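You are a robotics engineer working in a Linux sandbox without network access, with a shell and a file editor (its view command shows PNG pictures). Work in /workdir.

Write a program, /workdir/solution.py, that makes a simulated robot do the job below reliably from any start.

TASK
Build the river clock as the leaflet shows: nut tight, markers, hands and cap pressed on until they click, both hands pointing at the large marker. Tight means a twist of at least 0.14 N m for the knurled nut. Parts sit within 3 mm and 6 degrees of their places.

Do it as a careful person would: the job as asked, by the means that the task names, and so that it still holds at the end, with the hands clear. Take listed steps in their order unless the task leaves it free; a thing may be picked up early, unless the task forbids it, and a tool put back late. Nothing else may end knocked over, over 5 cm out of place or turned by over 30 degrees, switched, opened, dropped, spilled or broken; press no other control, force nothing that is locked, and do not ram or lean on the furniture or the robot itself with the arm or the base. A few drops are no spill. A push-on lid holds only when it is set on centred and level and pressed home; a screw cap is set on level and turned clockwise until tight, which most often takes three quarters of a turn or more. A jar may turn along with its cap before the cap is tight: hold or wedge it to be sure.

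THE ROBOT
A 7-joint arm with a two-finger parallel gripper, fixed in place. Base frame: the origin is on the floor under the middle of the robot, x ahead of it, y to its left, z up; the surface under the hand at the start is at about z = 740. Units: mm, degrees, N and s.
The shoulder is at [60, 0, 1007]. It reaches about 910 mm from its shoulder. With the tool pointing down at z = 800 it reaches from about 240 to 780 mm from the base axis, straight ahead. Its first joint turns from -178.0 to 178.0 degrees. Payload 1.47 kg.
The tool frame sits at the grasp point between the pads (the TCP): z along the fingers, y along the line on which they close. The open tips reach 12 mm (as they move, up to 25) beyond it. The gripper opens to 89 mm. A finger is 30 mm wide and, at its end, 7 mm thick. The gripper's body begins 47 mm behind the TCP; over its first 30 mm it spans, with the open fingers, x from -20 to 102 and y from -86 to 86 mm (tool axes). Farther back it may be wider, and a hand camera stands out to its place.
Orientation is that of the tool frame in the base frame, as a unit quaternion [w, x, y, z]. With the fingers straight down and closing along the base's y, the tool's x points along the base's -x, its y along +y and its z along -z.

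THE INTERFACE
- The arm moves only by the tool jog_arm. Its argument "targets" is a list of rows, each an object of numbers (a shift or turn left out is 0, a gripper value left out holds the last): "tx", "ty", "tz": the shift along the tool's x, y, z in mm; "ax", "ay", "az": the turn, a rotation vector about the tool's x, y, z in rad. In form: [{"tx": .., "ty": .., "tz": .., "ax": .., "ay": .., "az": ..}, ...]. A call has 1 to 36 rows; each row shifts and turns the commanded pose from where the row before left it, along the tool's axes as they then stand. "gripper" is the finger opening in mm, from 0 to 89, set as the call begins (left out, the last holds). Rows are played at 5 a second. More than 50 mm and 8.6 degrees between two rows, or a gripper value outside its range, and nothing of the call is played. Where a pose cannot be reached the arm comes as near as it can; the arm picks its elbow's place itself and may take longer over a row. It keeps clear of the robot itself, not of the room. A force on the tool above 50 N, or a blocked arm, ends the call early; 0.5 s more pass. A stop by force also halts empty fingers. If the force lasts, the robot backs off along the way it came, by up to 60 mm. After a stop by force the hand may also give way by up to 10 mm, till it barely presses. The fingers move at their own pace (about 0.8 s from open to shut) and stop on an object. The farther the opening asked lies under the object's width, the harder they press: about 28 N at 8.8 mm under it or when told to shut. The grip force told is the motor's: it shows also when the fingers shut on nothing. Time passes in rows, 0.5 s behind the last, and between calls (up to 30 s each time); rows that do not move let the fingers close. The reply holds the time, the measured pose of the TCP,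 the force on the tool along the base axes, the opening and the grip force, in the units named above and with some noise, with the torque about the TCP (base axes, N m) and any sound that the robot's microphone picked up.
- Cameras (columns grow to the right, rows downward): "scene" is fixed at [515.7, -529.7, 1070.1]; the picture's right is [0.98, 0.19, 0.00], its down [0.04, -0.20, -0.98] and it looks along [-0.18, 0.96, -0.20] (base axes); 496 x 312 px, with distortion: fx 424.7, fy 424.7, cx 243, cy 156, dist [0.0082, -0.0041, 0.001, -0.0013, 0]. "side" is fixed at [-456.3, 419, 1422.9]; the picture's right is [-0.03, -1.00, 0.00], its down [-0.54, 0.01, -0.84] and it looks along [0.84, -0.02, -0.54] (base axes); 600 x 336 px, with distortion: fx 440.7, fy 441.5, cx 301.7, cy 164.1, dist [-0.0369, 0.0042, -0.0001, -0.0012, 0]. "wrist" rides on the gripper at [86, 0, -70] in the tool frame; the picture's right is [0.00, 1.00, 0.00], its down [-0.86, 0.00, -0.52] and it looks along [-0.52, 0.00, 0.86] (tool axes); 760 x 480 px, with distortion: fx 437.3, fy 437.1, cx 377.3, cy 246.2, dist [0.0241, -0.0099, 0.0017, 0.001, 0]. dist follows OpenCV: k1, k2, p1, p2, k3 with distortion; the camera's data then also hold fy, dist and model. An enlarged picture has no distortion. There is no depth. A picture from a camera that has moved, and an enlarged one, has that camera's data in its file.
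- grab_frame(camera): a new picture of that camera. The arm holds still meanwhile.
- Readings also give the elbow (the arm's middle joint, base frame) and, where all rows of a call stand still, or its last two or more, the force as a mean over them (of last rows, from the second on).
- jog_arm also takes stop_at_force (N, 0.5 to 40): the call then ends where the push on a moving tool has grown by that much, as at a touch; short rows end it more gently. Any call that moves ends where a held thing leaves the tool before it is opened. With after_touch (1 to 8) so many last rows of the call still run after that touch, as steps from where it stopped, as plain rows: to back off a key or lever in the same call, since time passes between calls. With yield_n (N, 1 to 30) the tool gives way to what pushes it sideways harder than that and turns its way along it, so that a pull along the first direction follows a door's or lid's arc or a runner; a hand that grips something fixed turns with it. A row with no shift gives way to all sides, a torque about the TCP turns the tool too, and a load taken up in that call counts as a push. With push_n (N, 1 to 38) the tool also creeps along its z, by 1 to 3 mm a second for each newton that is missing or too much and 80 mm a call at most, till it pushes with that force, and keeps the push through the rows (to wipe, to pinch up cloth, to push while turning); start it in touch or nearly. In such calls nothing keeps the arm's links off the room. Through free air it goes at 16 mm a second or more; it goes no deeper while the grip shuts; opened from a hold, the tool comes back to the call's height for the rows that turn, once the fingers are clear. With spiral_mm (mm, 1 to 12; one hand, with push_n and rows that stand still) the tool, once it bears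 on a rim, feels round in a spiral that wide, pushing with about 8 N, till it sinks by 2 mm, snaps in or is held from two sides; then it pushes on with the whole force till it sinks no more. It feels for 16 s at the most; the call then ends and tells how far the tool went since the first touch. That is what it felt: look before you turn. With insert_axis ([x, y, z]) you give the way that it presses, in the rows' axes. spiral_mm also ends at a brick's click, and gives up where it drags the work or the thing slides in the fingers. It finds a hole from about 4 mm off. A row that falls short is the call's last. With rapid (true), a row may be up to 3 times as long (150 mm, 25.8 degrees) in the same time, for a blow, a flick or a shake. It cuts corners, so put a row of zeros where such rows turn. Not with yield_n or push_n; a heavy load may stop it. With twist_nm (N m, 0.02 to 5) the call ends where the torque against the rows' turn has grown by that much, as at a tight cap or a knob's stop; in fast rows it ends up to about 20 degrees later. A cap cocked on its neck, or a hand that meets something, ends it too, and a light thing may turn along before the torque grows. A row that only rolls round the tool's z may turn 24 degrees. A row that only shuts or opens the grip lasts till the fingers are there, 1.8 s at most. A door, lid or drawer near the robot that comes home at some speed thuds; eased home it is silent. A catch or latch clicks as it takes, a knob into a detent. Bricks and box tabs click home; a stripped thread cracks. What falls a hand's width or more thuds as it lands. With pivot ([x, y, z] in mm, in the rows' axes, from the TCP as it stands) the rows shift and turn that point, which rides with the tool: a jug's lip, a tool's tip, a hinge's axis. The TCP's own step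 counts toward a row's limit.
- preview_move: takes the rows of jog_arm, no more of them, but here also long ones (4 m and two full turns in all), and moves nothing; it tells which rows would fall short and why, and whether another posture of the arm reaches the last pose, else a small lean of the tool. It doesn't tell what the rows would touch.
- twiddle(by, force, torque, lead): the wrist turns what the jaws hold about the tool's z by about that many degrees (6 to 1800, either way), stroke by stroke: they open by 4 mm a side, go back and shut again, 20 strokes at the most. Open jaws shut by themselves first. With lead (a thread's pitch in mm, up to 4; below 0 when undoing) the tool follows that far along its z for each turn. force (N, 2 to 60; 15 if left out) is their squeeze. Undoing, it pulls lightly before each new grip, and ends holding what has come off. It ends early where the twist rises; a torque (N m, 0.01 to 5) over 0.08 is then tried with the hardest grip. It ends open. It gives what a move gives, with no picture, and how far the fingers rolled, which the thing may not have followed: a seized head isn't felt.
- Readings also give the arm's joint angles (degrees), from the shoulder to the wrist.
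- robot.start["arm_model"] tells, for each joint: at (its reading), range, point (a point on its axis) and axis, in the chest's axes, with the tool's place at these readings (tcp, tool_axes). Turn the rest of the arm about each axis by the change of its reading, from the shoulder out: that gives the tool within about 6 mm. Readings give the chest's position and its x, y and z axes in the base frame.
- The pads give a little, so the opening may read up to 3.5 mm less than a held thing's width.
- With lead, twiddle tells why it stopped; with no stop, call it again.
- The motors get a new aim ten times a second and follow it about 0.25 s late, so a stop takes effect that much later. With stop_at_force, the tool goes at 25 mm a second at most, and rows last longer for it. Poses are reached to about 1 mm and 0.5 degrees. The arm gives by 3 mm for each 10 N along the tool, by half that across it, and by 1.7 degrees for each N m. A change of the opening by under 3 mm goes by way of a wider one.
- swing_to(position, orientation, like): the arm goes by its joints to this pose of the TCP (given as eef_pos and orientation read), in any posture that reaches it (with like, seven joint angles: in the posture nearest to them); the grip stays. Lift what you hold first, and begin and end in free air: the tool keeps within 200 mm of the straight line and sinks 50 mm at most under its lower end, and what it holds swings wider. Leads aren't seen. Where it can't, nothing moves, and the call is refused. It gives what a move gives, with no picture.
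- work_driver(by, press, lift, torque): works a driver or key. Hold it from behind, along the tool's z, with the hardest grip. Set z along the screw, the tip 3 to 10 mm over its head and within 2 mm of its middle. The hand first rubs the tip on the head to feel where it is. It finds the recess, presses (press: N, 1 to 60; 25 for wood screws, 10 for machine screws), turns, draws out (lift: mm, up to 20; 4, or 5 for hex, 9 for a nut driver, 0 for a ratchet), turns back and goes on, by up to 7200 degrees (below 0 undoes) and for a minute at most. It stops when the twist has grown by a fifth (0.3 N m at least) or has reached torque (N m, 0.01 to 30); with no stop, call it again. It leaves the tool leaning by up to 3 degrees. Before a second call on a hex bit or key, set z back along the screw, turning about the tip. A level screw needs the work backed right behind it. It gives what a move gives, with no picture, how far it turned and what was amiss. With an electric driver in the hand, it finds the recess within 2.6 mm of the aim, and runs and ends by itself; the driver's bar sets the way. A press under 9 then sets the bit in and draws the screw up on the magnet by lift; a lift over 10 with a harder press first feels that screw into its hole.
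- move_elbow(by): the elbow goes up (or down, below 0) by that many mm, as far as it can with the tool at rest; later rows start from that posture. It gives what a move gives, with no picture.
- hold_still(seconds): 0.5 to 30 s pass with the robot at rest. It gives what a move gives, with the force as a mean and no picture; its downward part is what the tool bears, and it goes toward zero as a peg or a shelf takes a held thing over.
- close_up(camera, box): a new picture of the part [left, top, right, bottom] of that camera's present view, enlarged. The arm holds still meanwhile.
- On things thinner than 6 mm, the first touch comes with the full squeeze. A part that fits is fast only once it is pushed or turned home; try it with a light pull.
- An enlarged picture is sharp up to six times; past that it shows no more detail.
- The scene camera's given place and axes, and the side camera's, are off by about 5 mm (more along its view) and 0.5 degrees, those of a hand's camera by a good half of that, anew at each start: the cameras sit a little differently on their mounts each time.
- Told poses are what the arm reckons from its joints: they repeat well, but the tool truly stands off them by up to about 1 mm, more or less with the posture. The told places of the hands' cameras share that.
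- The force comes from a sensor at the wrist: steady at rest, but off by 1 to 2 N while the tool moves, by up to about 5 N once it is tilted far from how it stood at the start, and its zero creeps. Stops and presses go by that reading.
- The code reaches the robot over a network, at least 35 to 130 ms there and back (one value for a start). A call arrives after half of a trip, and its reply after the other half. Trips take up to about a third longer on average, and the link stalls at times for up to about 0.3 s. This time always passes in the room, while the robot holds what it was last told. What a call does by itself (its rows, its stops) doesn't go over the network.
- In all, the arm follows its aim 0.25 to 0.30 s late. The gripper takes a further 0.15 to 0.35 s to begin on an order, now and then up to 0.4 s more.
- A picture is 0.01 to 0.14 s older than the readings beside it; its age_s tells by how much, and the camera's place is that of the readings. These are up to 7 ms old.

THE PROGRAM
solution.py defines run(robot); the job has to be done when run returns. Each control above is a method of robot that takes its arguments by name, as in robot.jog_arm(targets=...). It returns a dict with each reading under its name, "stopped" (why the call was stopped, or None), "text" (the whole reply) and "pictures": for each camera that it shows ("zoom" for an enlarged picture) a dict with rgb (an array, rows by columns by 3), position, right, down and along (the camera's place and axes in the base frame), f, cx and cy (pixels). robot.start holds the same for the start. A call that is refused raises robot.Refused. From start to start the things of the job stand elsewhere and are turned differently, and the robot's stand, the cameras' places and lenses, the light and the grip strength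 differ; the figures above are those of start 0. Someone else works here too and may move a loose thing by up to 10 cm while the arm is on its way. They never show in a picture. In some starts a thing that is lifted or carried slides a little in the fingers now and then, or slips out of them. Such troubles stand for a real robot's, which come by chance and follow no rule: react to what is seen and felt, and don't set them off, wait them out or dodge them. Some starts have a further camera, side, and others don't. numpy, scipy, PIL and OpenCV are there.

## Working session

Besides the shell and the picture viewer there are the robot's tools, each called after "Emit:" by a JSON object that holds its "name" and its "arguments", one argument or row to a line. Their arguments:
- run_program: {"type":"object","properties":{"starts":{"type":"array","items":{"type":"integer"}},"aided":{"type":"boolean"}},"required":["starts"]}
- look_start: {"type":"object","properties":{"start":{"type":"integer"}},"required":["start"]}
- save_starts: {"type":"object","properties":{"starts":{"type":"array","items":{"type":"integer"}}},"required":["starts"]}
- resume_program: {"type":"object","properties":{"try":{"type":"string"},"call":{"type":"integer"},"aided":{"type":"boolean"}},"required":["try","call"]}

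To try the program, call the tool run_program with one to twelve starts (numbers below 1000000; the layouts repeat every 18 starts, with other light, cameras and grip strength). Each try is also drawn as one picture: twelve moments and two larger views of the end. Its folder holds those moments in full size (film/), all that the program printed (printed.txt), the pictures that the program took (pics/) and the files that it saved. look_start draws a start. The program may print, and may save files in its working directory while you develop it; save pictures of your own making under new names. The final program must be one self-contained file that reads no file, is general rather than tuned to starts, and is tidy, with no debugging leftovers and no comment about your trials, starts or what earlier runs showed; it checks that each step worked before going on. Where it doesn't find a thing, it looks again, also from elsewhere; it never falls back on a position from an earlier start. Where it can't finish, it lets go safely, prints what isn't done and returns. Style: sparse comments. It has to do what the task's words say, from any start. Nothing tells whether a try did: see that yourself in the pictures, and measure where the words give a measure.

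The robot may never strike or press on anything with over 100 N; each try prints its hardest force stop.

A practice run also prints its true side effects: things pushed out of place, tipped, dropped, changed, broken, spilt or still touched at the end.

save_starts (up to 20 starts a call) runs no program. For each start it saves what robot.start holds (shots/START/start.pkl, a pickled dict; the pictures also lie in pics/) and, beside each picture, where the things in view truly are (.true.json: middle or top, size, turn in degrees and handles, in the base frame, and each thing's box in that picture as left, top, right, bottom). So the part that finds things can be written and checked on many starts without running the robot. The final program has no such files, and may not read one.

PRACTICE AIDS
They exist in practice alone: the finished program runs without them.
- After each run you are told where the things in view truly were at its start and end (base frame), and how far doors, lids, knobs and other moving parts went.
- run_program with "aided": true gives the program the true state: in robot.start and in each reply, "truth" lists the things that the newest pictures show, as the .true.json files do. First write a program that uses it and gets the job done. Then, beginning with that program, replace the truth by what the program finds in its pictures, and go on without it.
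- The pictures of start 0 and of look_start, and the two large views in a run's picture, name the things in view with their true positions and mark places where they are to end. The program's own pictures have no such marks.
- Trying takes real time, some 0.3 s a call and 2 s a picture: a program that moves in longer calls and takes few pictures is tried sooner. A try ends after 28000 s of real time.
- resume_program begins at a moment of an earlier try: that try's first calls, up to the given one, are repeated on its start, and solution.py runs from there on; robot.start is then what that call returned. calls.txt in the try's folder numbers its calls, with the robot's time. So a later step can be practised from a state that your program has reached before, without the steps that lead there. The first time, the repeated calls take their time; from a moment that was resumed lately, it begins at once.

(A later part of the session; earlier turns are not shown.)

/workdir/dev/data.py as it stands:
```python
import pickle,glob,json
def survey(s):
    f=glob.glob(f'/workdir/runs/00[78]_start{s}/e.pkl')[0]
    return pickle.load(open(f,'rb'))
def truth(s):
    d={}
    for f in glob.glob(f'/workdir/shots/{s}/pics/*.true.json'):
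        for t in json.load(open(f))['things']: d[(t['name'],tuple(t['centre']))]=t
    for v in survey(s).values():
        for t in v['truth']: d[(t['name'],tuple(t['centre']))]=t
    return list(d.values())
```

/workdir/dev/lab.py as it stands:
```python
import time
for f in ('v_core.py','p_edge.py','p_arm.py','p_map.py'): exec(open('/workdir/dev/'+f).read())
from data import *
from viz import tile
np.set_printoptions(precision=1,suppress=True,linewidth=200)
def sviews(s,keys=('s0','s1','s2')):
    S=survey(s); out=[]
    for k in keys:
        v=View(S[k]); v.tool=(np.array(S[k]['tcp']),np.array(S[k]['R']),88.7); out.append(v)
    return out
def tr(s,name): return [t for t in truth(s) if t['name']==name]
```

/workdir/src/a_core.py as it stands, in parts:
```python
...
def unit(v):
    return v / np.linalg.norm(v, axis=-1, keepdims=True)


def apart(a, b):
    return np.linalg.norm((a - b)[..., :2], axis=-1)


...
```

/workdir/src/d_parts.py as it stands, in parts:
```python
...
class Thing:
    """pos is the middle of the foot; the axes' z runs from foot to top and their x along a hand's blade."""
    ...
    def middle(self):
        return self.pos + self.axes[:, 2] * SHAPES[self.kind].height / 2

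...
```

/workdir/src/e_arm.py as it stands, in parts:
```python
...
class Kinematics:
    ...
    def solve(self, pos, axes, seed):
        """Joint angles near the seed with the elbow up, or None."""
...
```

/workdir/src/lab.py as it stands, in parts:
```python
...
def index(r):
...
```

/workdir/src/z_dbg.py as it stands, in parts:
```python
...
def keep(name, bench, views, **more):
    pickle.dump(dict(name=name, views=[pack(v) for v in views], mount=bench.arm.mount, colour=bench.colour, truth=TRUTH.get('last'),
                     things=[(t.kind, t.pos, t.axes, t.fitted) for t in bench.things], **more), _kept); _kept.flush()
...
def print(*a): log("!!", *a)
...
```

View /workdir/m1.png

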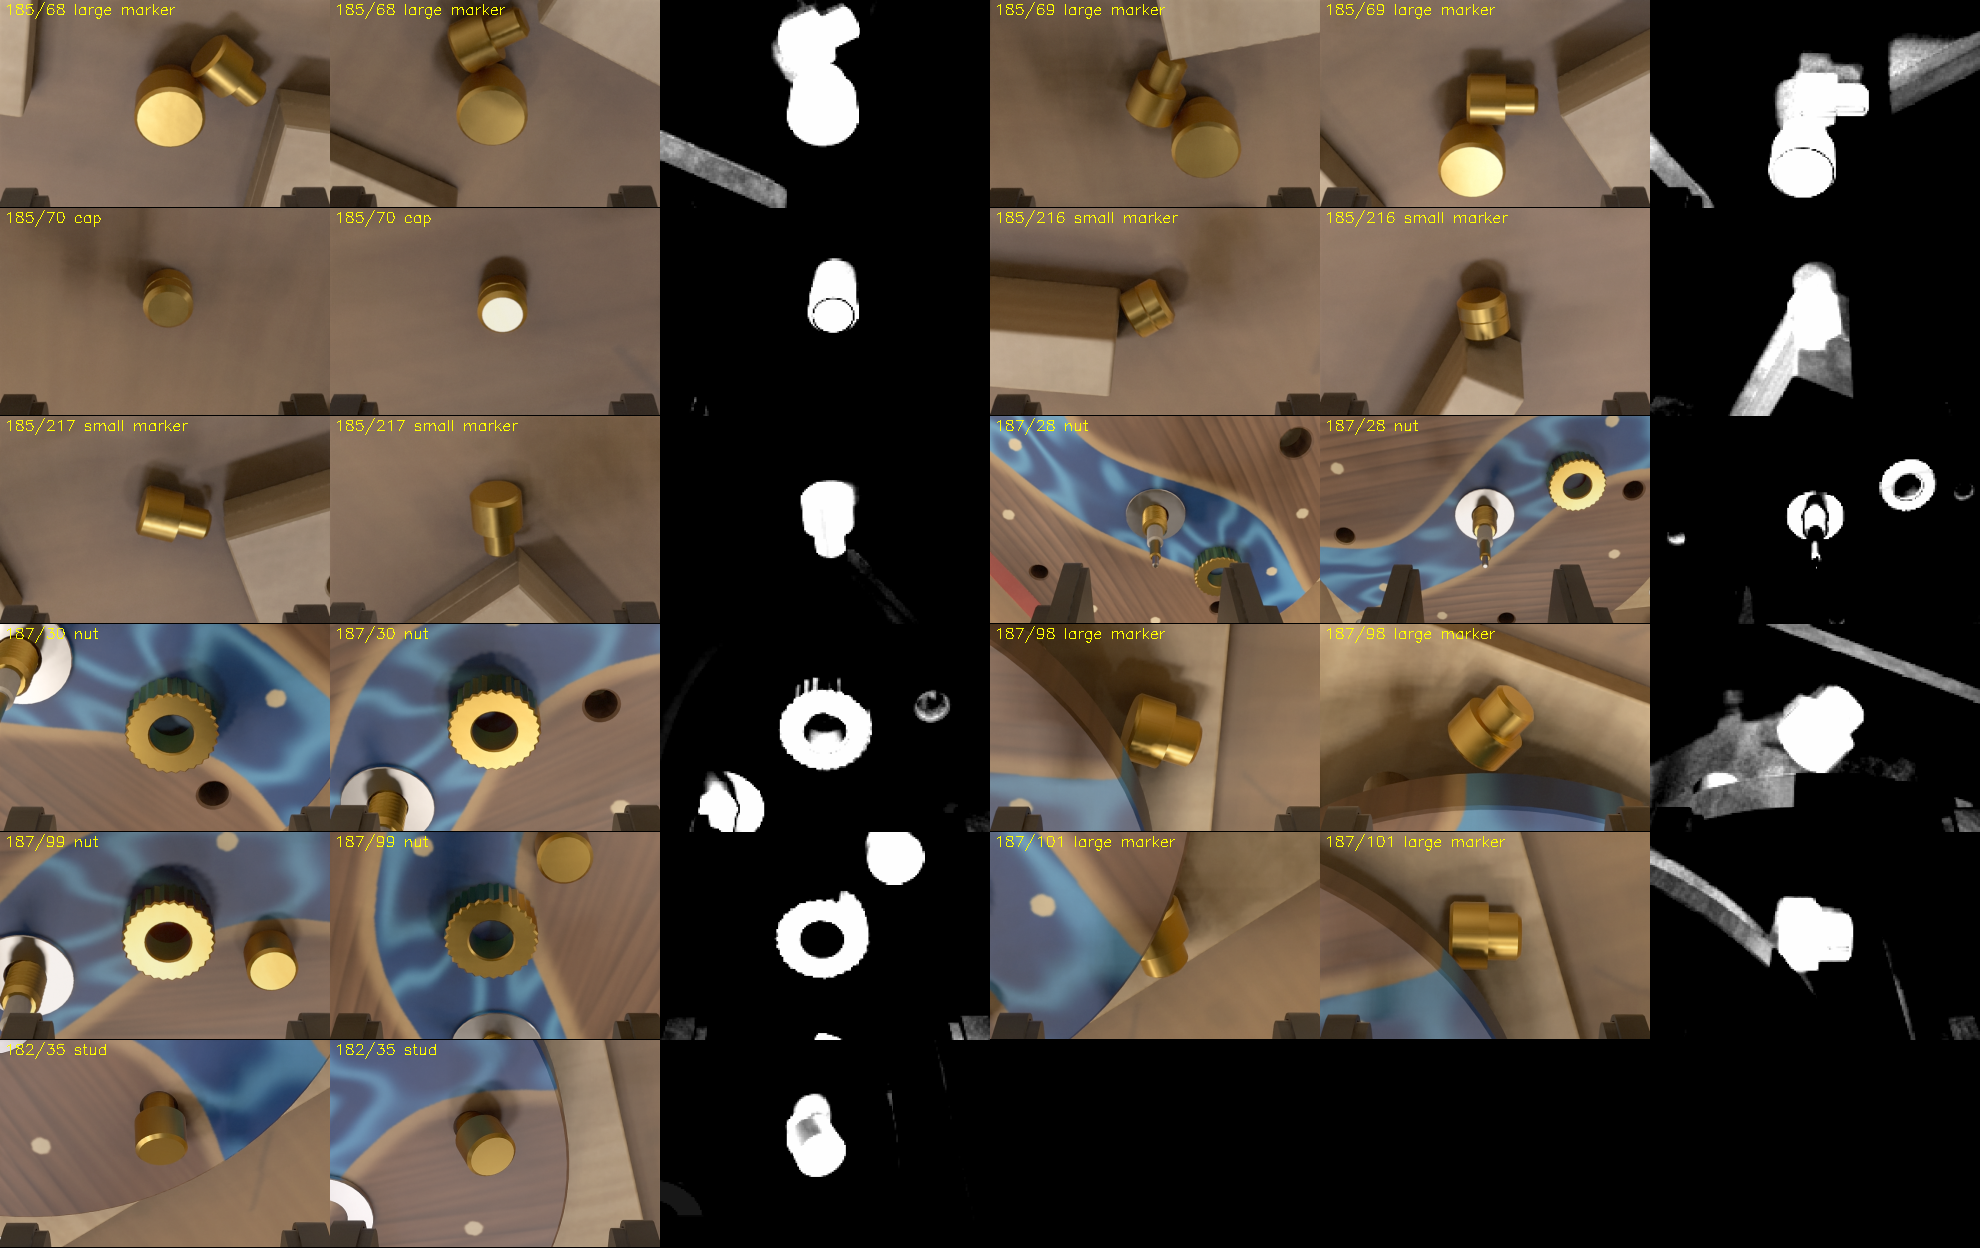

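```bash
cd /workdir/src; cat > ds.py <<'E'
from lab import *
NAMES={'clock movement':'movement','knurled nut':'nut','center cap':'cap','small hour marker':'small marker','large hour marker':'large marker','washer':'washer','hour hand':'hour hand','minute hand':'minute hand'}
def aimed(V):
    A=np.zeros((3,3));b=np.zeros(3)
    for v in V:
        d=unit(v.axes@np.array([(v.size[0]/2-v.c[0])/v.f[0],(v.size[1]/2-v.c[1])/v.f[1],1])); M=np.eye(3)-np.outer(d,d); A+=M; b+=M@v.pos
    return np.linalg.solve(A,b)
if __name__=='__main__':
    out=[]; seen={}
    for d in sorted(glob.glob('/workdir/runs/0[45]*')):
        r=os.path.basename(d)
        if r[:3]<'042' or r[:3]>'054' or not os.path.exists(d+'/keep.pkl'): continue
        for i,k in enumerate(index(r)):
            if not k['name'].startswith('locate') or not k['truth']: continue
            kind=k['name'][7:]; g=Thing(kind,*k['guess'])
            T=[t for t in k['truth'] if t['name'] in NAMES and apart(np.array(t['centre']),g.middle)<30]
            odd=any(t['tilt']>3 or t['foot_top_z'][0]>742 for t in T) or not T or len(T)>1
            key=(r,kind,tuple((g.middle[:2]/6).round())); seen[key]=seen.get(key,0)+1
            if seen[key]<=(3 if odd and T else 1): out.append((r,i,kind,odd,bool(T)))
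    pickle.dump(out,open('/workdir/dev/ds.pkl','wb'))
    import collections; print(collections.Counter(o[2:] for o in out))
E
time python3 ds.py
```

```text
Counter({('small marker', False, True): 102, ('small marker', True, True): 65, ('movement', False, True): 54, ('minute hand', False, True): 53, ('hour hand', False, True): 51, ('washer', True, True): 46, ('large marker', True, True): 45, ('cap', False, True): 41, ('nut', False, True): 37, ('stud', True, False): 32, ('large marker', False, True): 27, ('cap', True, True): 19, ('hour hand', True, True): 19, ('nut', True, True): 12, ('stud', True, True): 10, ('minute hand', True, True): 7, ('movement', True, True): 6, ('washer', True, False): 5, ('washer', False, True): 2, ('movement', True, False): 2, ('hour hand', True, False): 2, ('stud', False, True): 1})
real	0m3.513s
user	0m1.124s
sys	0m2.078s
```

```bash
cd /workdir; cp solution_053.py solution.py; ls; wc -l solution.py; ls src; for f in a_core b_edge c_map d_parts e_arm f_bench g_face h_hand h_job; do cmp src/$f.py bak3/$f.py; done
```

```text
__pycache__
all_scene0.png
all_scene1.png
all_side0.png
all_side1.png
all_wrist0.png
all_wrist1.png
bak1
bak2
bak3
dev
m1.png
m2.png
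m3.png
mont.py
pics
rep.sh
runs
shots
solution.py
solution_053.py
src
start0
2019 solution.py
a_core.py
b.sh
b_edge.py
c_map.py
d_parts.py
ds.py
e_arm.py
ed.py
f_bench.py
g_face.py
h_hand.py
h_job.py
l.sh
lab.py
o1.txt
o2.txt
pv.py
q.py
q2.py
show.py
t1.py
t10.py
t11.py
t12.py
t13.py
t14.py
t15.py
t16.py
t17.py
t18.py
t19.py
t2.py
t20.py
t21.py
t22.py
t23.py
t24.py
t25.py
t26.py
t27.py
t28.py
t29.py
t3.py
t30.py
t31.py
t32.py
t33.py
t34.py
t35.py
t4.py
t5.py
t6.py
t7.py
t8.py
t9.py
x1.py
x2.py
z_dbg.py
z_drop.py
z_exp.py
z_face.py
z_mis.py
z_nut.py
z_wash.py
```

```bash
cd /workdir/src; cat h_hand.py
```

```text
class Handler(Bench):
    """Takes parts, carries them and sets them down."""

    def __init__(self, robot):
        super().__init__(robot)
        self.keep_out = np.zeros((0, 3))
        self.grasp = None
        self.seat = None

    def choose_grasp(self, thing):
        """A grasp, and whether it serves the part's next step or only moves it to a better place."""
        kind, plan, along = thing.kind, partial(self.plan_grasp, thing), bearing(thing.axes[:, 2])
        if kind == 'movement' and thing.lies:
            plan = partial(self.plan_grasp, Thing('bush', thing.spot(0, 0, 33), thing.axes))
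        elif kind == 'movement' and thing.leans:
            plan = partial(self.plan_grasp, Thing('bush', thing.spot(0, 0, 25), thing.axes), whole=thing)
        if thing.lies and kind != 'washer':
            grasp = plan([along], .5, (0,), [{'movement': 0, 'nut': -13.5, 'cap': -13.5}.get(kind, -15)])
            turns = [0, 180] * (kind not in HANDS) + [90, 270] * (kind != 'movement')
            return (grasp, True) if grasp else (plan(along + np.array(turns), .5), False)
        if thing.leans or thing.lies:
            yaws = thing.yaw + np.array([0, 180]) if kind in HANDS else along + np.array([0, 180, 15, -15, 165, 195])
            lowest = 3 if kind == 'movement' else SHAPES[kind].tips
            return next(filter(None, (plan(yaws, lowest + more) for more in (0, 2, 4))), None), False
        if not thing.standing:
            grasp = plan([thing.yaw] if kind in HANDS else None, 2, (0,), [-11])
            return (grasp, True) if grasp else (plan(thing.yaw + np.arange(-45, 316, 15) if kind in HANDS else None, 2), False)
        if kind == 'washer':
            if thing.pos[2] < self.floor(thing.pos) + 5:
                grasp = plan(tips=-.7, leans=(45,), corner=-15)
                return grasp and grasp._replace(width=24, squeeze=18), True
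            across = self.one('block').yaw + 90
            return plan([across, across + 180]) or plan(across + np.array([-15, 15, 165, 195])) or plan(), True
        yaws = thing.yaw + np.arange(0, 360, 90) if kind == 'movement' else None
        offsets = (0,) if kind in ('movement', 'nut') + HANDS else (0, -7, 7)
        grasp = plan(thing.yaw + HUB_FLATS if kind in HANDS else yaws, leans=(0,), offsets=offsets)
        return (grasp, True) if grasp else (plan(yaws), False)

    def by_shaft(self, thing):
        movement = self.one('movement')
        return bool(movement and movement.fitted and apart(thing.middle, movement.pos) < 25)

    def over_hole(self, place):
        block, face = self.one('block'), self.one('face')
        if self.floor(place) == TABLE + 17:
            return abs((place - block.pos) @ block.axes[:, 1]) < 8
        return any(apart(place, face.pos + 62 * heading(face.yaw + angle)) < 8 for angle in range(0, 360, 90))

    def missing_studs(self):
        fitted = [t.kind for t in self.things if t.fitted]
        return [kind for kind, count in zip(STUDS, (3, 1, 1)) if fitted.count(kind) < count]

    def locate(self, thing, views):
        """Refine the part's kind and pose from close pictures; False if it isn't there."""
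        floors, kinds = [float(self.floor(thing.middle))], self.missing_studs() if thing.kind in STUDS + ('stud',) else [thing.kind]
        if thing.kind == 'washer' and floors[0] == TABLE + 17:
            floors.append(TABLE + 26)
        elif 'marker' in kinds[0] and self.over_hole(thing.middle):
            floors.append(floors[0] - 7)
        reach = 24 if self.by_shaft(thing) or thing.kind in HANDS + ('movement',) else 12
        rises = np.arange(0, 37, 4) if self.by_shaft(thing) else np.arange(0, 13, 3)
        others = [lump for t in self.things if t.fitted and t.kind in SHAPES for lump in t.lumps[:3]]
        found = identify(views, kinds, thing.middle, floors, reach, rises, others)
        if found:
            thing.kind, thing.pos, thing.axes = found.kind, found.pos, found.axes
        return found is not None

    def look_closely(self, thing):
        grasp, _ = self.choose_grasp(thing)
        yaw, lean = (grasp.yaw, min(grasp.lean, 32)) if grasp else (self.arm.kin.azimuth(thing.pos), 12)
        ahead, height, distance, half = {'movement': (0, 25, 200, 58), 'hour hand': (12, 4, 170, 40),
                                         'minute hand': (18, 4, 170, 48)}.get(thing.kind, (0, 0, 165, 25))
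        target = thing.spot(ahead, 0, height) if height else thing.middle
        half += 18 * self.by_shaft(thing)
        return self.locate(thing, self.close_ups(target, yaw, lean, distance, half, max(SHAPES[thing.kind].width + 13, 40)))

    def inspect(self, thing):
        """Look at a part from close by; one that isn't there is struck off, and the bench searched anew."""
        if self.look_closely(thing):
            return True
        self.things.remove(thing)
        self.blanks.append(thing.middle)
        if thing.kind != 'stud' or sum(t.kind in STUDS + ('stud',) for t in self.things) < 5:
            self.survey()
        return False

    def take(self, thing, grasp):
        arm, axes = self.arm, upright(grasp.yaw, grasp.lean)
        self.go(at_height(grasp.pos, max(grasp.pos[2], thing.top + tip_reach(grasp.opening)) + 5), axes, width=grasp.opening, skip=thing)
        if abs(arm.width - grasp.opening) > 2:
            arm.grip(grasp.opening)
        low = (grasp.pos + tool_points(grasp.opening) @ axes.T)[:, 2].min() - self.floor(thing.middle)
        if low < 0 or (grasp.lean and low < 5):
            arm.feel([(grasp.pos - (low + 4) * UP, axes)], 2.5, step=2)
            if not grasp.squeeze:
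                arm.rise(1., rest=1)
        else:
            arm.feel([(grasp.pos, axes)], 3.5, step=5, rest=1)
        if arm.pos[2] - grasp.pos[2] > 4.5:
            raise Trouble(f'the fingers met something beside the {thing.kind}')
        if abs(arm.grip(grasp.squeeze) - grasp.width) > 3:
            raise Trouble(f'the fingers missed the {thing.kind}')
        pos, turn = (thing.pos - arm.pos) @ arm.axes, arm.axes.T @ thing.axes
        if thing.kind == 'movement' and thing.standing:
            turn = axes.T @ rot_z(grasp.yaw)
        if thing.fitted:
            arm.zero()
            arm.roll(-12, turn=3, rest=1)
            if 'pop' not in arm.sounds:
                raise Trouble(f'the {thing.kind} does not come loose')
        self.things.remove(thing)
        self.held, self.grasp = Thing(thing.kind, pos, turn), grasp
        self.held.pos[1] -= self.held.middle[1]
        self.seat = self.sight_hold()
        arm.rise(14, step=10)

    def holding(self):
        return self.held is not None and self.arm.width > self.grasp.width - 3

    def sight_hold(self):
        """How far the held part seems to be under its place in the fingers, and how far turned."""
        arm, held, shape = self.arm, self.held, SHAPES[self.held.kind]
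        pos, axes, is_hand = arm.pos + arm.axes @ held.pos, arm.axes @ held.axes, held.kind in HANDS
        half = {'movement': 50, 'hour hand': 36, 'minute hand': 46}.get(held.kind, 20)
        view = arm.close_up(pos + axes @ [12 * is_hand, 0, shape.height / 2], half)
        turns = [axes, blade_turned([view], Thing(held.kind, pos, axes), [0, -2, -4])] if is_hand else [axes]
        fits = (fit_edges([view], shape.edges, pos - drop * UP, turn, [.15, .4, 1.2, 0, 0, 2 * is_hand], (1.3, .7, .4), arm.axes)
                for drop, turn in product((-2.5, 0, 2.5, 5, 7.5), turns))
        fit = max(fits, key=lambda f: f.share - .01 * abs(pos[2] - f.pos[2]) - .04 * apart(f.axes[:, 0], axes[:, 0]))
        return np.array([pos[2] - fit.pos[2], wrap(bearing(fit.axes[:, 0]) - bearing(axes[:, 0]))])

    def has_slid(self):
        now = self.sight_hold()
        return min(now[0], now[0] - self.seat[0]) > 3 or min(abs(now[1]), abs(now[1] - self.seat[1])) > 3

    def tool_for(self, spot, yaw, lean=None):
        """Tool pose, its camera toward yaw, at which the held part rests on the spot."""
        axes = upright(yaw, self.grasp.lean if lean is None else lean)
        return resting(self.held.kind, axes @ self.held.axes, spot, spot[2]).middle - axes @ self.held.middle, axes

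    def twist(self):
        """Which way the held part points, against the tool's yaw."""
        part = Thing(self.held.kind, np.zeros(3), upright(0, self.grasp.lean) @ self.held.axes)
        return bearing(part.axes[:, 2]) if part.lies else part.yaw * (part.kind in HANDS)

    def best_yaw(self, foot, yaws):
        azimuth, fitted = self.arm.kin.azimuth(foot), [t for t in self.things if t.fitted]
        for room, yaw in product((15, 1), yaws):
            pos, axes = self.tool_for(foot, yaw)
            if (abs(wrap(yaw - azimuth)) < 140 and self.clearance(pos, axes, self.grasp.width + 10, fitted) > room
                    and self.arm.kin.reaches(pos, axes)):
                return yaw
        raise Trouble(f'no way to bring the {self.held.kind} to its place')

    def lower(self, foot, yaw, above, slack):
        """Bring the held part down to its place from that height, feeling for the way in; gives how high it ends."""
        arm, (pos, axes) = self.arm, self.tool_for(foot, yaw)
        self.go(pos + (above + 8) * UP, axes)
        if self.holding() and self.has_slid():
            raise Trouble(f'the {self.held.kind} slid in the fingers')
        arm.move(pos + (above + 5) * UP, axes, rest=1)
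        arm.true_up()
        arm.feel([(pos - 3 * UP, axes)], 3.)
        for _ in range(3):
            if self.holding() and arm.pos[2] - pos[2] > slack and not arm.snapped():
                arm.jog([], rest=4, push_n=9., spiral_mm=3., insert_axis=[float(v) for v in -arm.axes[2]])
                arm.aim = arm.pos, arm.aim[1]
        if not self.holding():
            raise Trouble(f'the {self.held.kind} slipped out of the fingers')
        return arm.pos[2] - pos[2]

    def let_go(self, spot):
        """Take the load off, open and rise; gives the part as it is taken to stand."""
        arm, held = self.arm, self.held
        if arm.push > 2:
            arm.move(at_height(arm.aim[0], arm.pos[2] + .3), rest=2)
        thing = Thing(held.kind, spot, rot_z(bearing(arm.axes @ held.axes[:, 0])))
        self.held = None
        self.things.append(thing)
        arm.grip(self.grasp.width + 10)
        arm.rise(25, step=12)
        return thing

    def set_down(self, spot, yaw, lean=None):
        pos, axes = self.tool_for(spot, yaw, lean)
        self.go(pos + 16 * UP, axes)
        self.arm.feel([(pos - 2.5 * UP, axes)], 2.5, step=3)
        self.let_go(spot)

    def free_spots(self):
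        """Bare places on the bench within easy reach, best first."""
        spots, jig = self.free, self.one('jig')
        reach = apart(spots, self.arm.kin.shoulder)
        room = gaps(self.things, spots)[0].min(1) - 25 * (self.held.kind in HANDS + ('movement',))
        for point in self.keep_out:
            room = np.minimum(room, apart(spots, point))
        detour = apart(spots, self.arm.pos) + apart(spots, jig.spot(170, -40))
        cost = detour / 4 + np.maximum(np.abs(reach - 470), 110) - 9 * np.minimum(room, 50)
        return spots[np.argsort(cost)[:200:5]]

    def set_aside(self):
        arm, turn = self.arm, self.twist() / 2
        for spot in self.free_spots():
            yaw = arm.kin.azimuth(spot) - turn
            pos, axes = self.tool_for(spot, yaw)
            if self.clearance(pos, axes, self.grasp.width + 14) > 12 and arm.kin.reaches(pos, axes):
                return self.set_down(spot, yaw)
        raise Trouble('no room on the bench')

    def tip_over(self, spots, leans):
        """Set the held part down with the gripper leaning far over, which turns the part by as much."""
        arm, hull = self.arm, tool_points(self.grasp.width + 10)
        for lean, spot, turn in product(leans, spots, (60, -60, 80, -80, 45, -45, 100, -100)):
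            yaw = arm.kin.azimuth(spot) + turn
            pos, axes = self.tool_for(spot, yaw, lean)
            path = [self.tool_for(spot + 45 * UP, yaw, angle) for angle in np.linspace(0, lean, 12)]
            if (self.clearance(pos, axes, self.grasp.width + 10) > 6 and (pos + hull @ axes.T)[:, 2].min() > TABLE + 1.5
                    and all(self.clearance(*pose, self.grasp.width + 10) > 10 for pose in path)
                    and arm.kin.margin(path + [(pos, axes)]) > 8):
                self.go(*path[0])
                if not arm.jog(path[1:], turn=6):
                    raise Trouble('the arm was stopped while it leaned over')
                self.set_down(spot, yaw, lean)
                arm.jog(path[::-1])
                return
        raise Trouble(f'no room to turn the {self.held.kind} over')

    def stand_up(self, thing):
        """Turn the held part toward upright; one that must turn far is set on the face, where the gripper can hang over the edge."""
        tilt, face = math.degrees(math.acos(np.clip(thing.axes[2, 2], -1, 1))), self.one('face')
        if 'marker' in thing.kind and thing.lies or thing.kind in HANDS and not thing.lies:
            self.tip_over([face.spot(47 * a, -47 * b, 14) for a, b in CORNERS], min(tilt, 86) - np.array([0, 5]))
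        else:
            self.tip_over(self.free_spots()[:12], [min(tilt, 63)])

    def likeliest(self, kind):
        """The loose thing to try first for such a part; any that lies on the clock comes before the others."""
        things = [t for t in self.things if not t.fitted and (t.kind == kind or t.kind == 'stud' and kind in STUDS)]
        return min(things, key=lambda t: (self.floor(t.middle) < TABLE + 40, t.kind != kind, apart(t.pos, self.arm.pos)), default=None)

    def search_by_shaft(self, kind):
        """Look where a survey can't tell a dropped part from those that are fitted."""
        if self.one('face').fitted:
            thing = Thing(kind, self.one('movement').spot(0, 0, 32), rot_z(self.one('jig').yaw + 90))
            if self.look_closely(thing):
                self.things = [t for t in self.things if t.kind != thing.kind or t.kind in STUDS] + [thing]

    def fetch(self, kind):
        """Find such a part and take it, first moving it or standing it up if it can't be fitted as it is."""
        first_survey, searched = self.surveys, False
        for _ in range(20):
            if self.surveys > first_survey + 4:
                break
            if not searched and (self.likeliest(kind) is None or self.surveys > first_survey + 1):
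                searched = True
                self.search_by_shaft(kind)
            thing = self.likeliest(kind)
            if thing is None:
                self.things, self.blanks = [t for t in self.things if t.fitted or t.kind not in STUDS], []
                self.survey()
                continue
            if not self.inspect(thing) or thing.kind != kind:
                continue
            grasp, direct = self.choose_grasp(thing)
            if grasp is None:
                self.make_room(thing)
                continue
            self.take(thing, grasp)
            if not direct:
                self.set_aside()
            elif not thing.standing:
                self.stand_up(thing)
            else:
                return
        raise Trouble(f'no {kind} could be found and taken')

    def move_away(self, thing):
        if self.inspect(thing):
            grasp, _ = self.choose_grasp(thing)
            if grasp is None:
                raise Trouble(f'the {thing.kind} is in the way')
            self.take(thing, grasp)
            self.set_aside()

    def make_room(self, thing):
        near = [t for t in self.loose() if t is not thing and gaps([t], thing.middle[None])[0].min() < 45]
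        if not near:
            raise Trouble(f'the {thing.kind} cannot be taken where it is')
        self.move_away(min(near, key=lambda t: apart(t.middle, thing.middle)))

    def clear(self, in_the_way):
        for _ in range(8):
            things = [t for t in self.loose() if in_the_way(t)]
            if not things:
                return
            self.move_away(things[0])
        raise Trouble('parts stay in the way')

    def turn_upright(self):
        arm, jig = self.arm, self.one('jig')
        yaw, lean = yaw_and_lean(arm.axes)
        if abs(arm.axes[2, 1]) > .5:
            if not self.change_posture(*self.viewpoint(jig.spot(0, 0, 32), jig.yaw + 90, 0, 260), 80):
                raise Trouble('the wrist cannot be turned back')
        elif lean > 45:
            arm.move(arm.pos + 30 * UP, upright(yaw))

    def get_free(self):
        """Put down what the fingers still hold and rise."""
        arm = self.arm
        arm.aim = arm.pos, arm.axes
        if not self.holding():
            if self.held and arm.grip(0) > 1.5:
                arm.feel([(arm.pos - 60 * UP, arm.axes)], 2.5)
            self.held = None
            arm.grip(arm.width + 10)
        arm.rise(40, step=10)
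        self.turn_upright()
        if self.held:
            self.set_aside()
```

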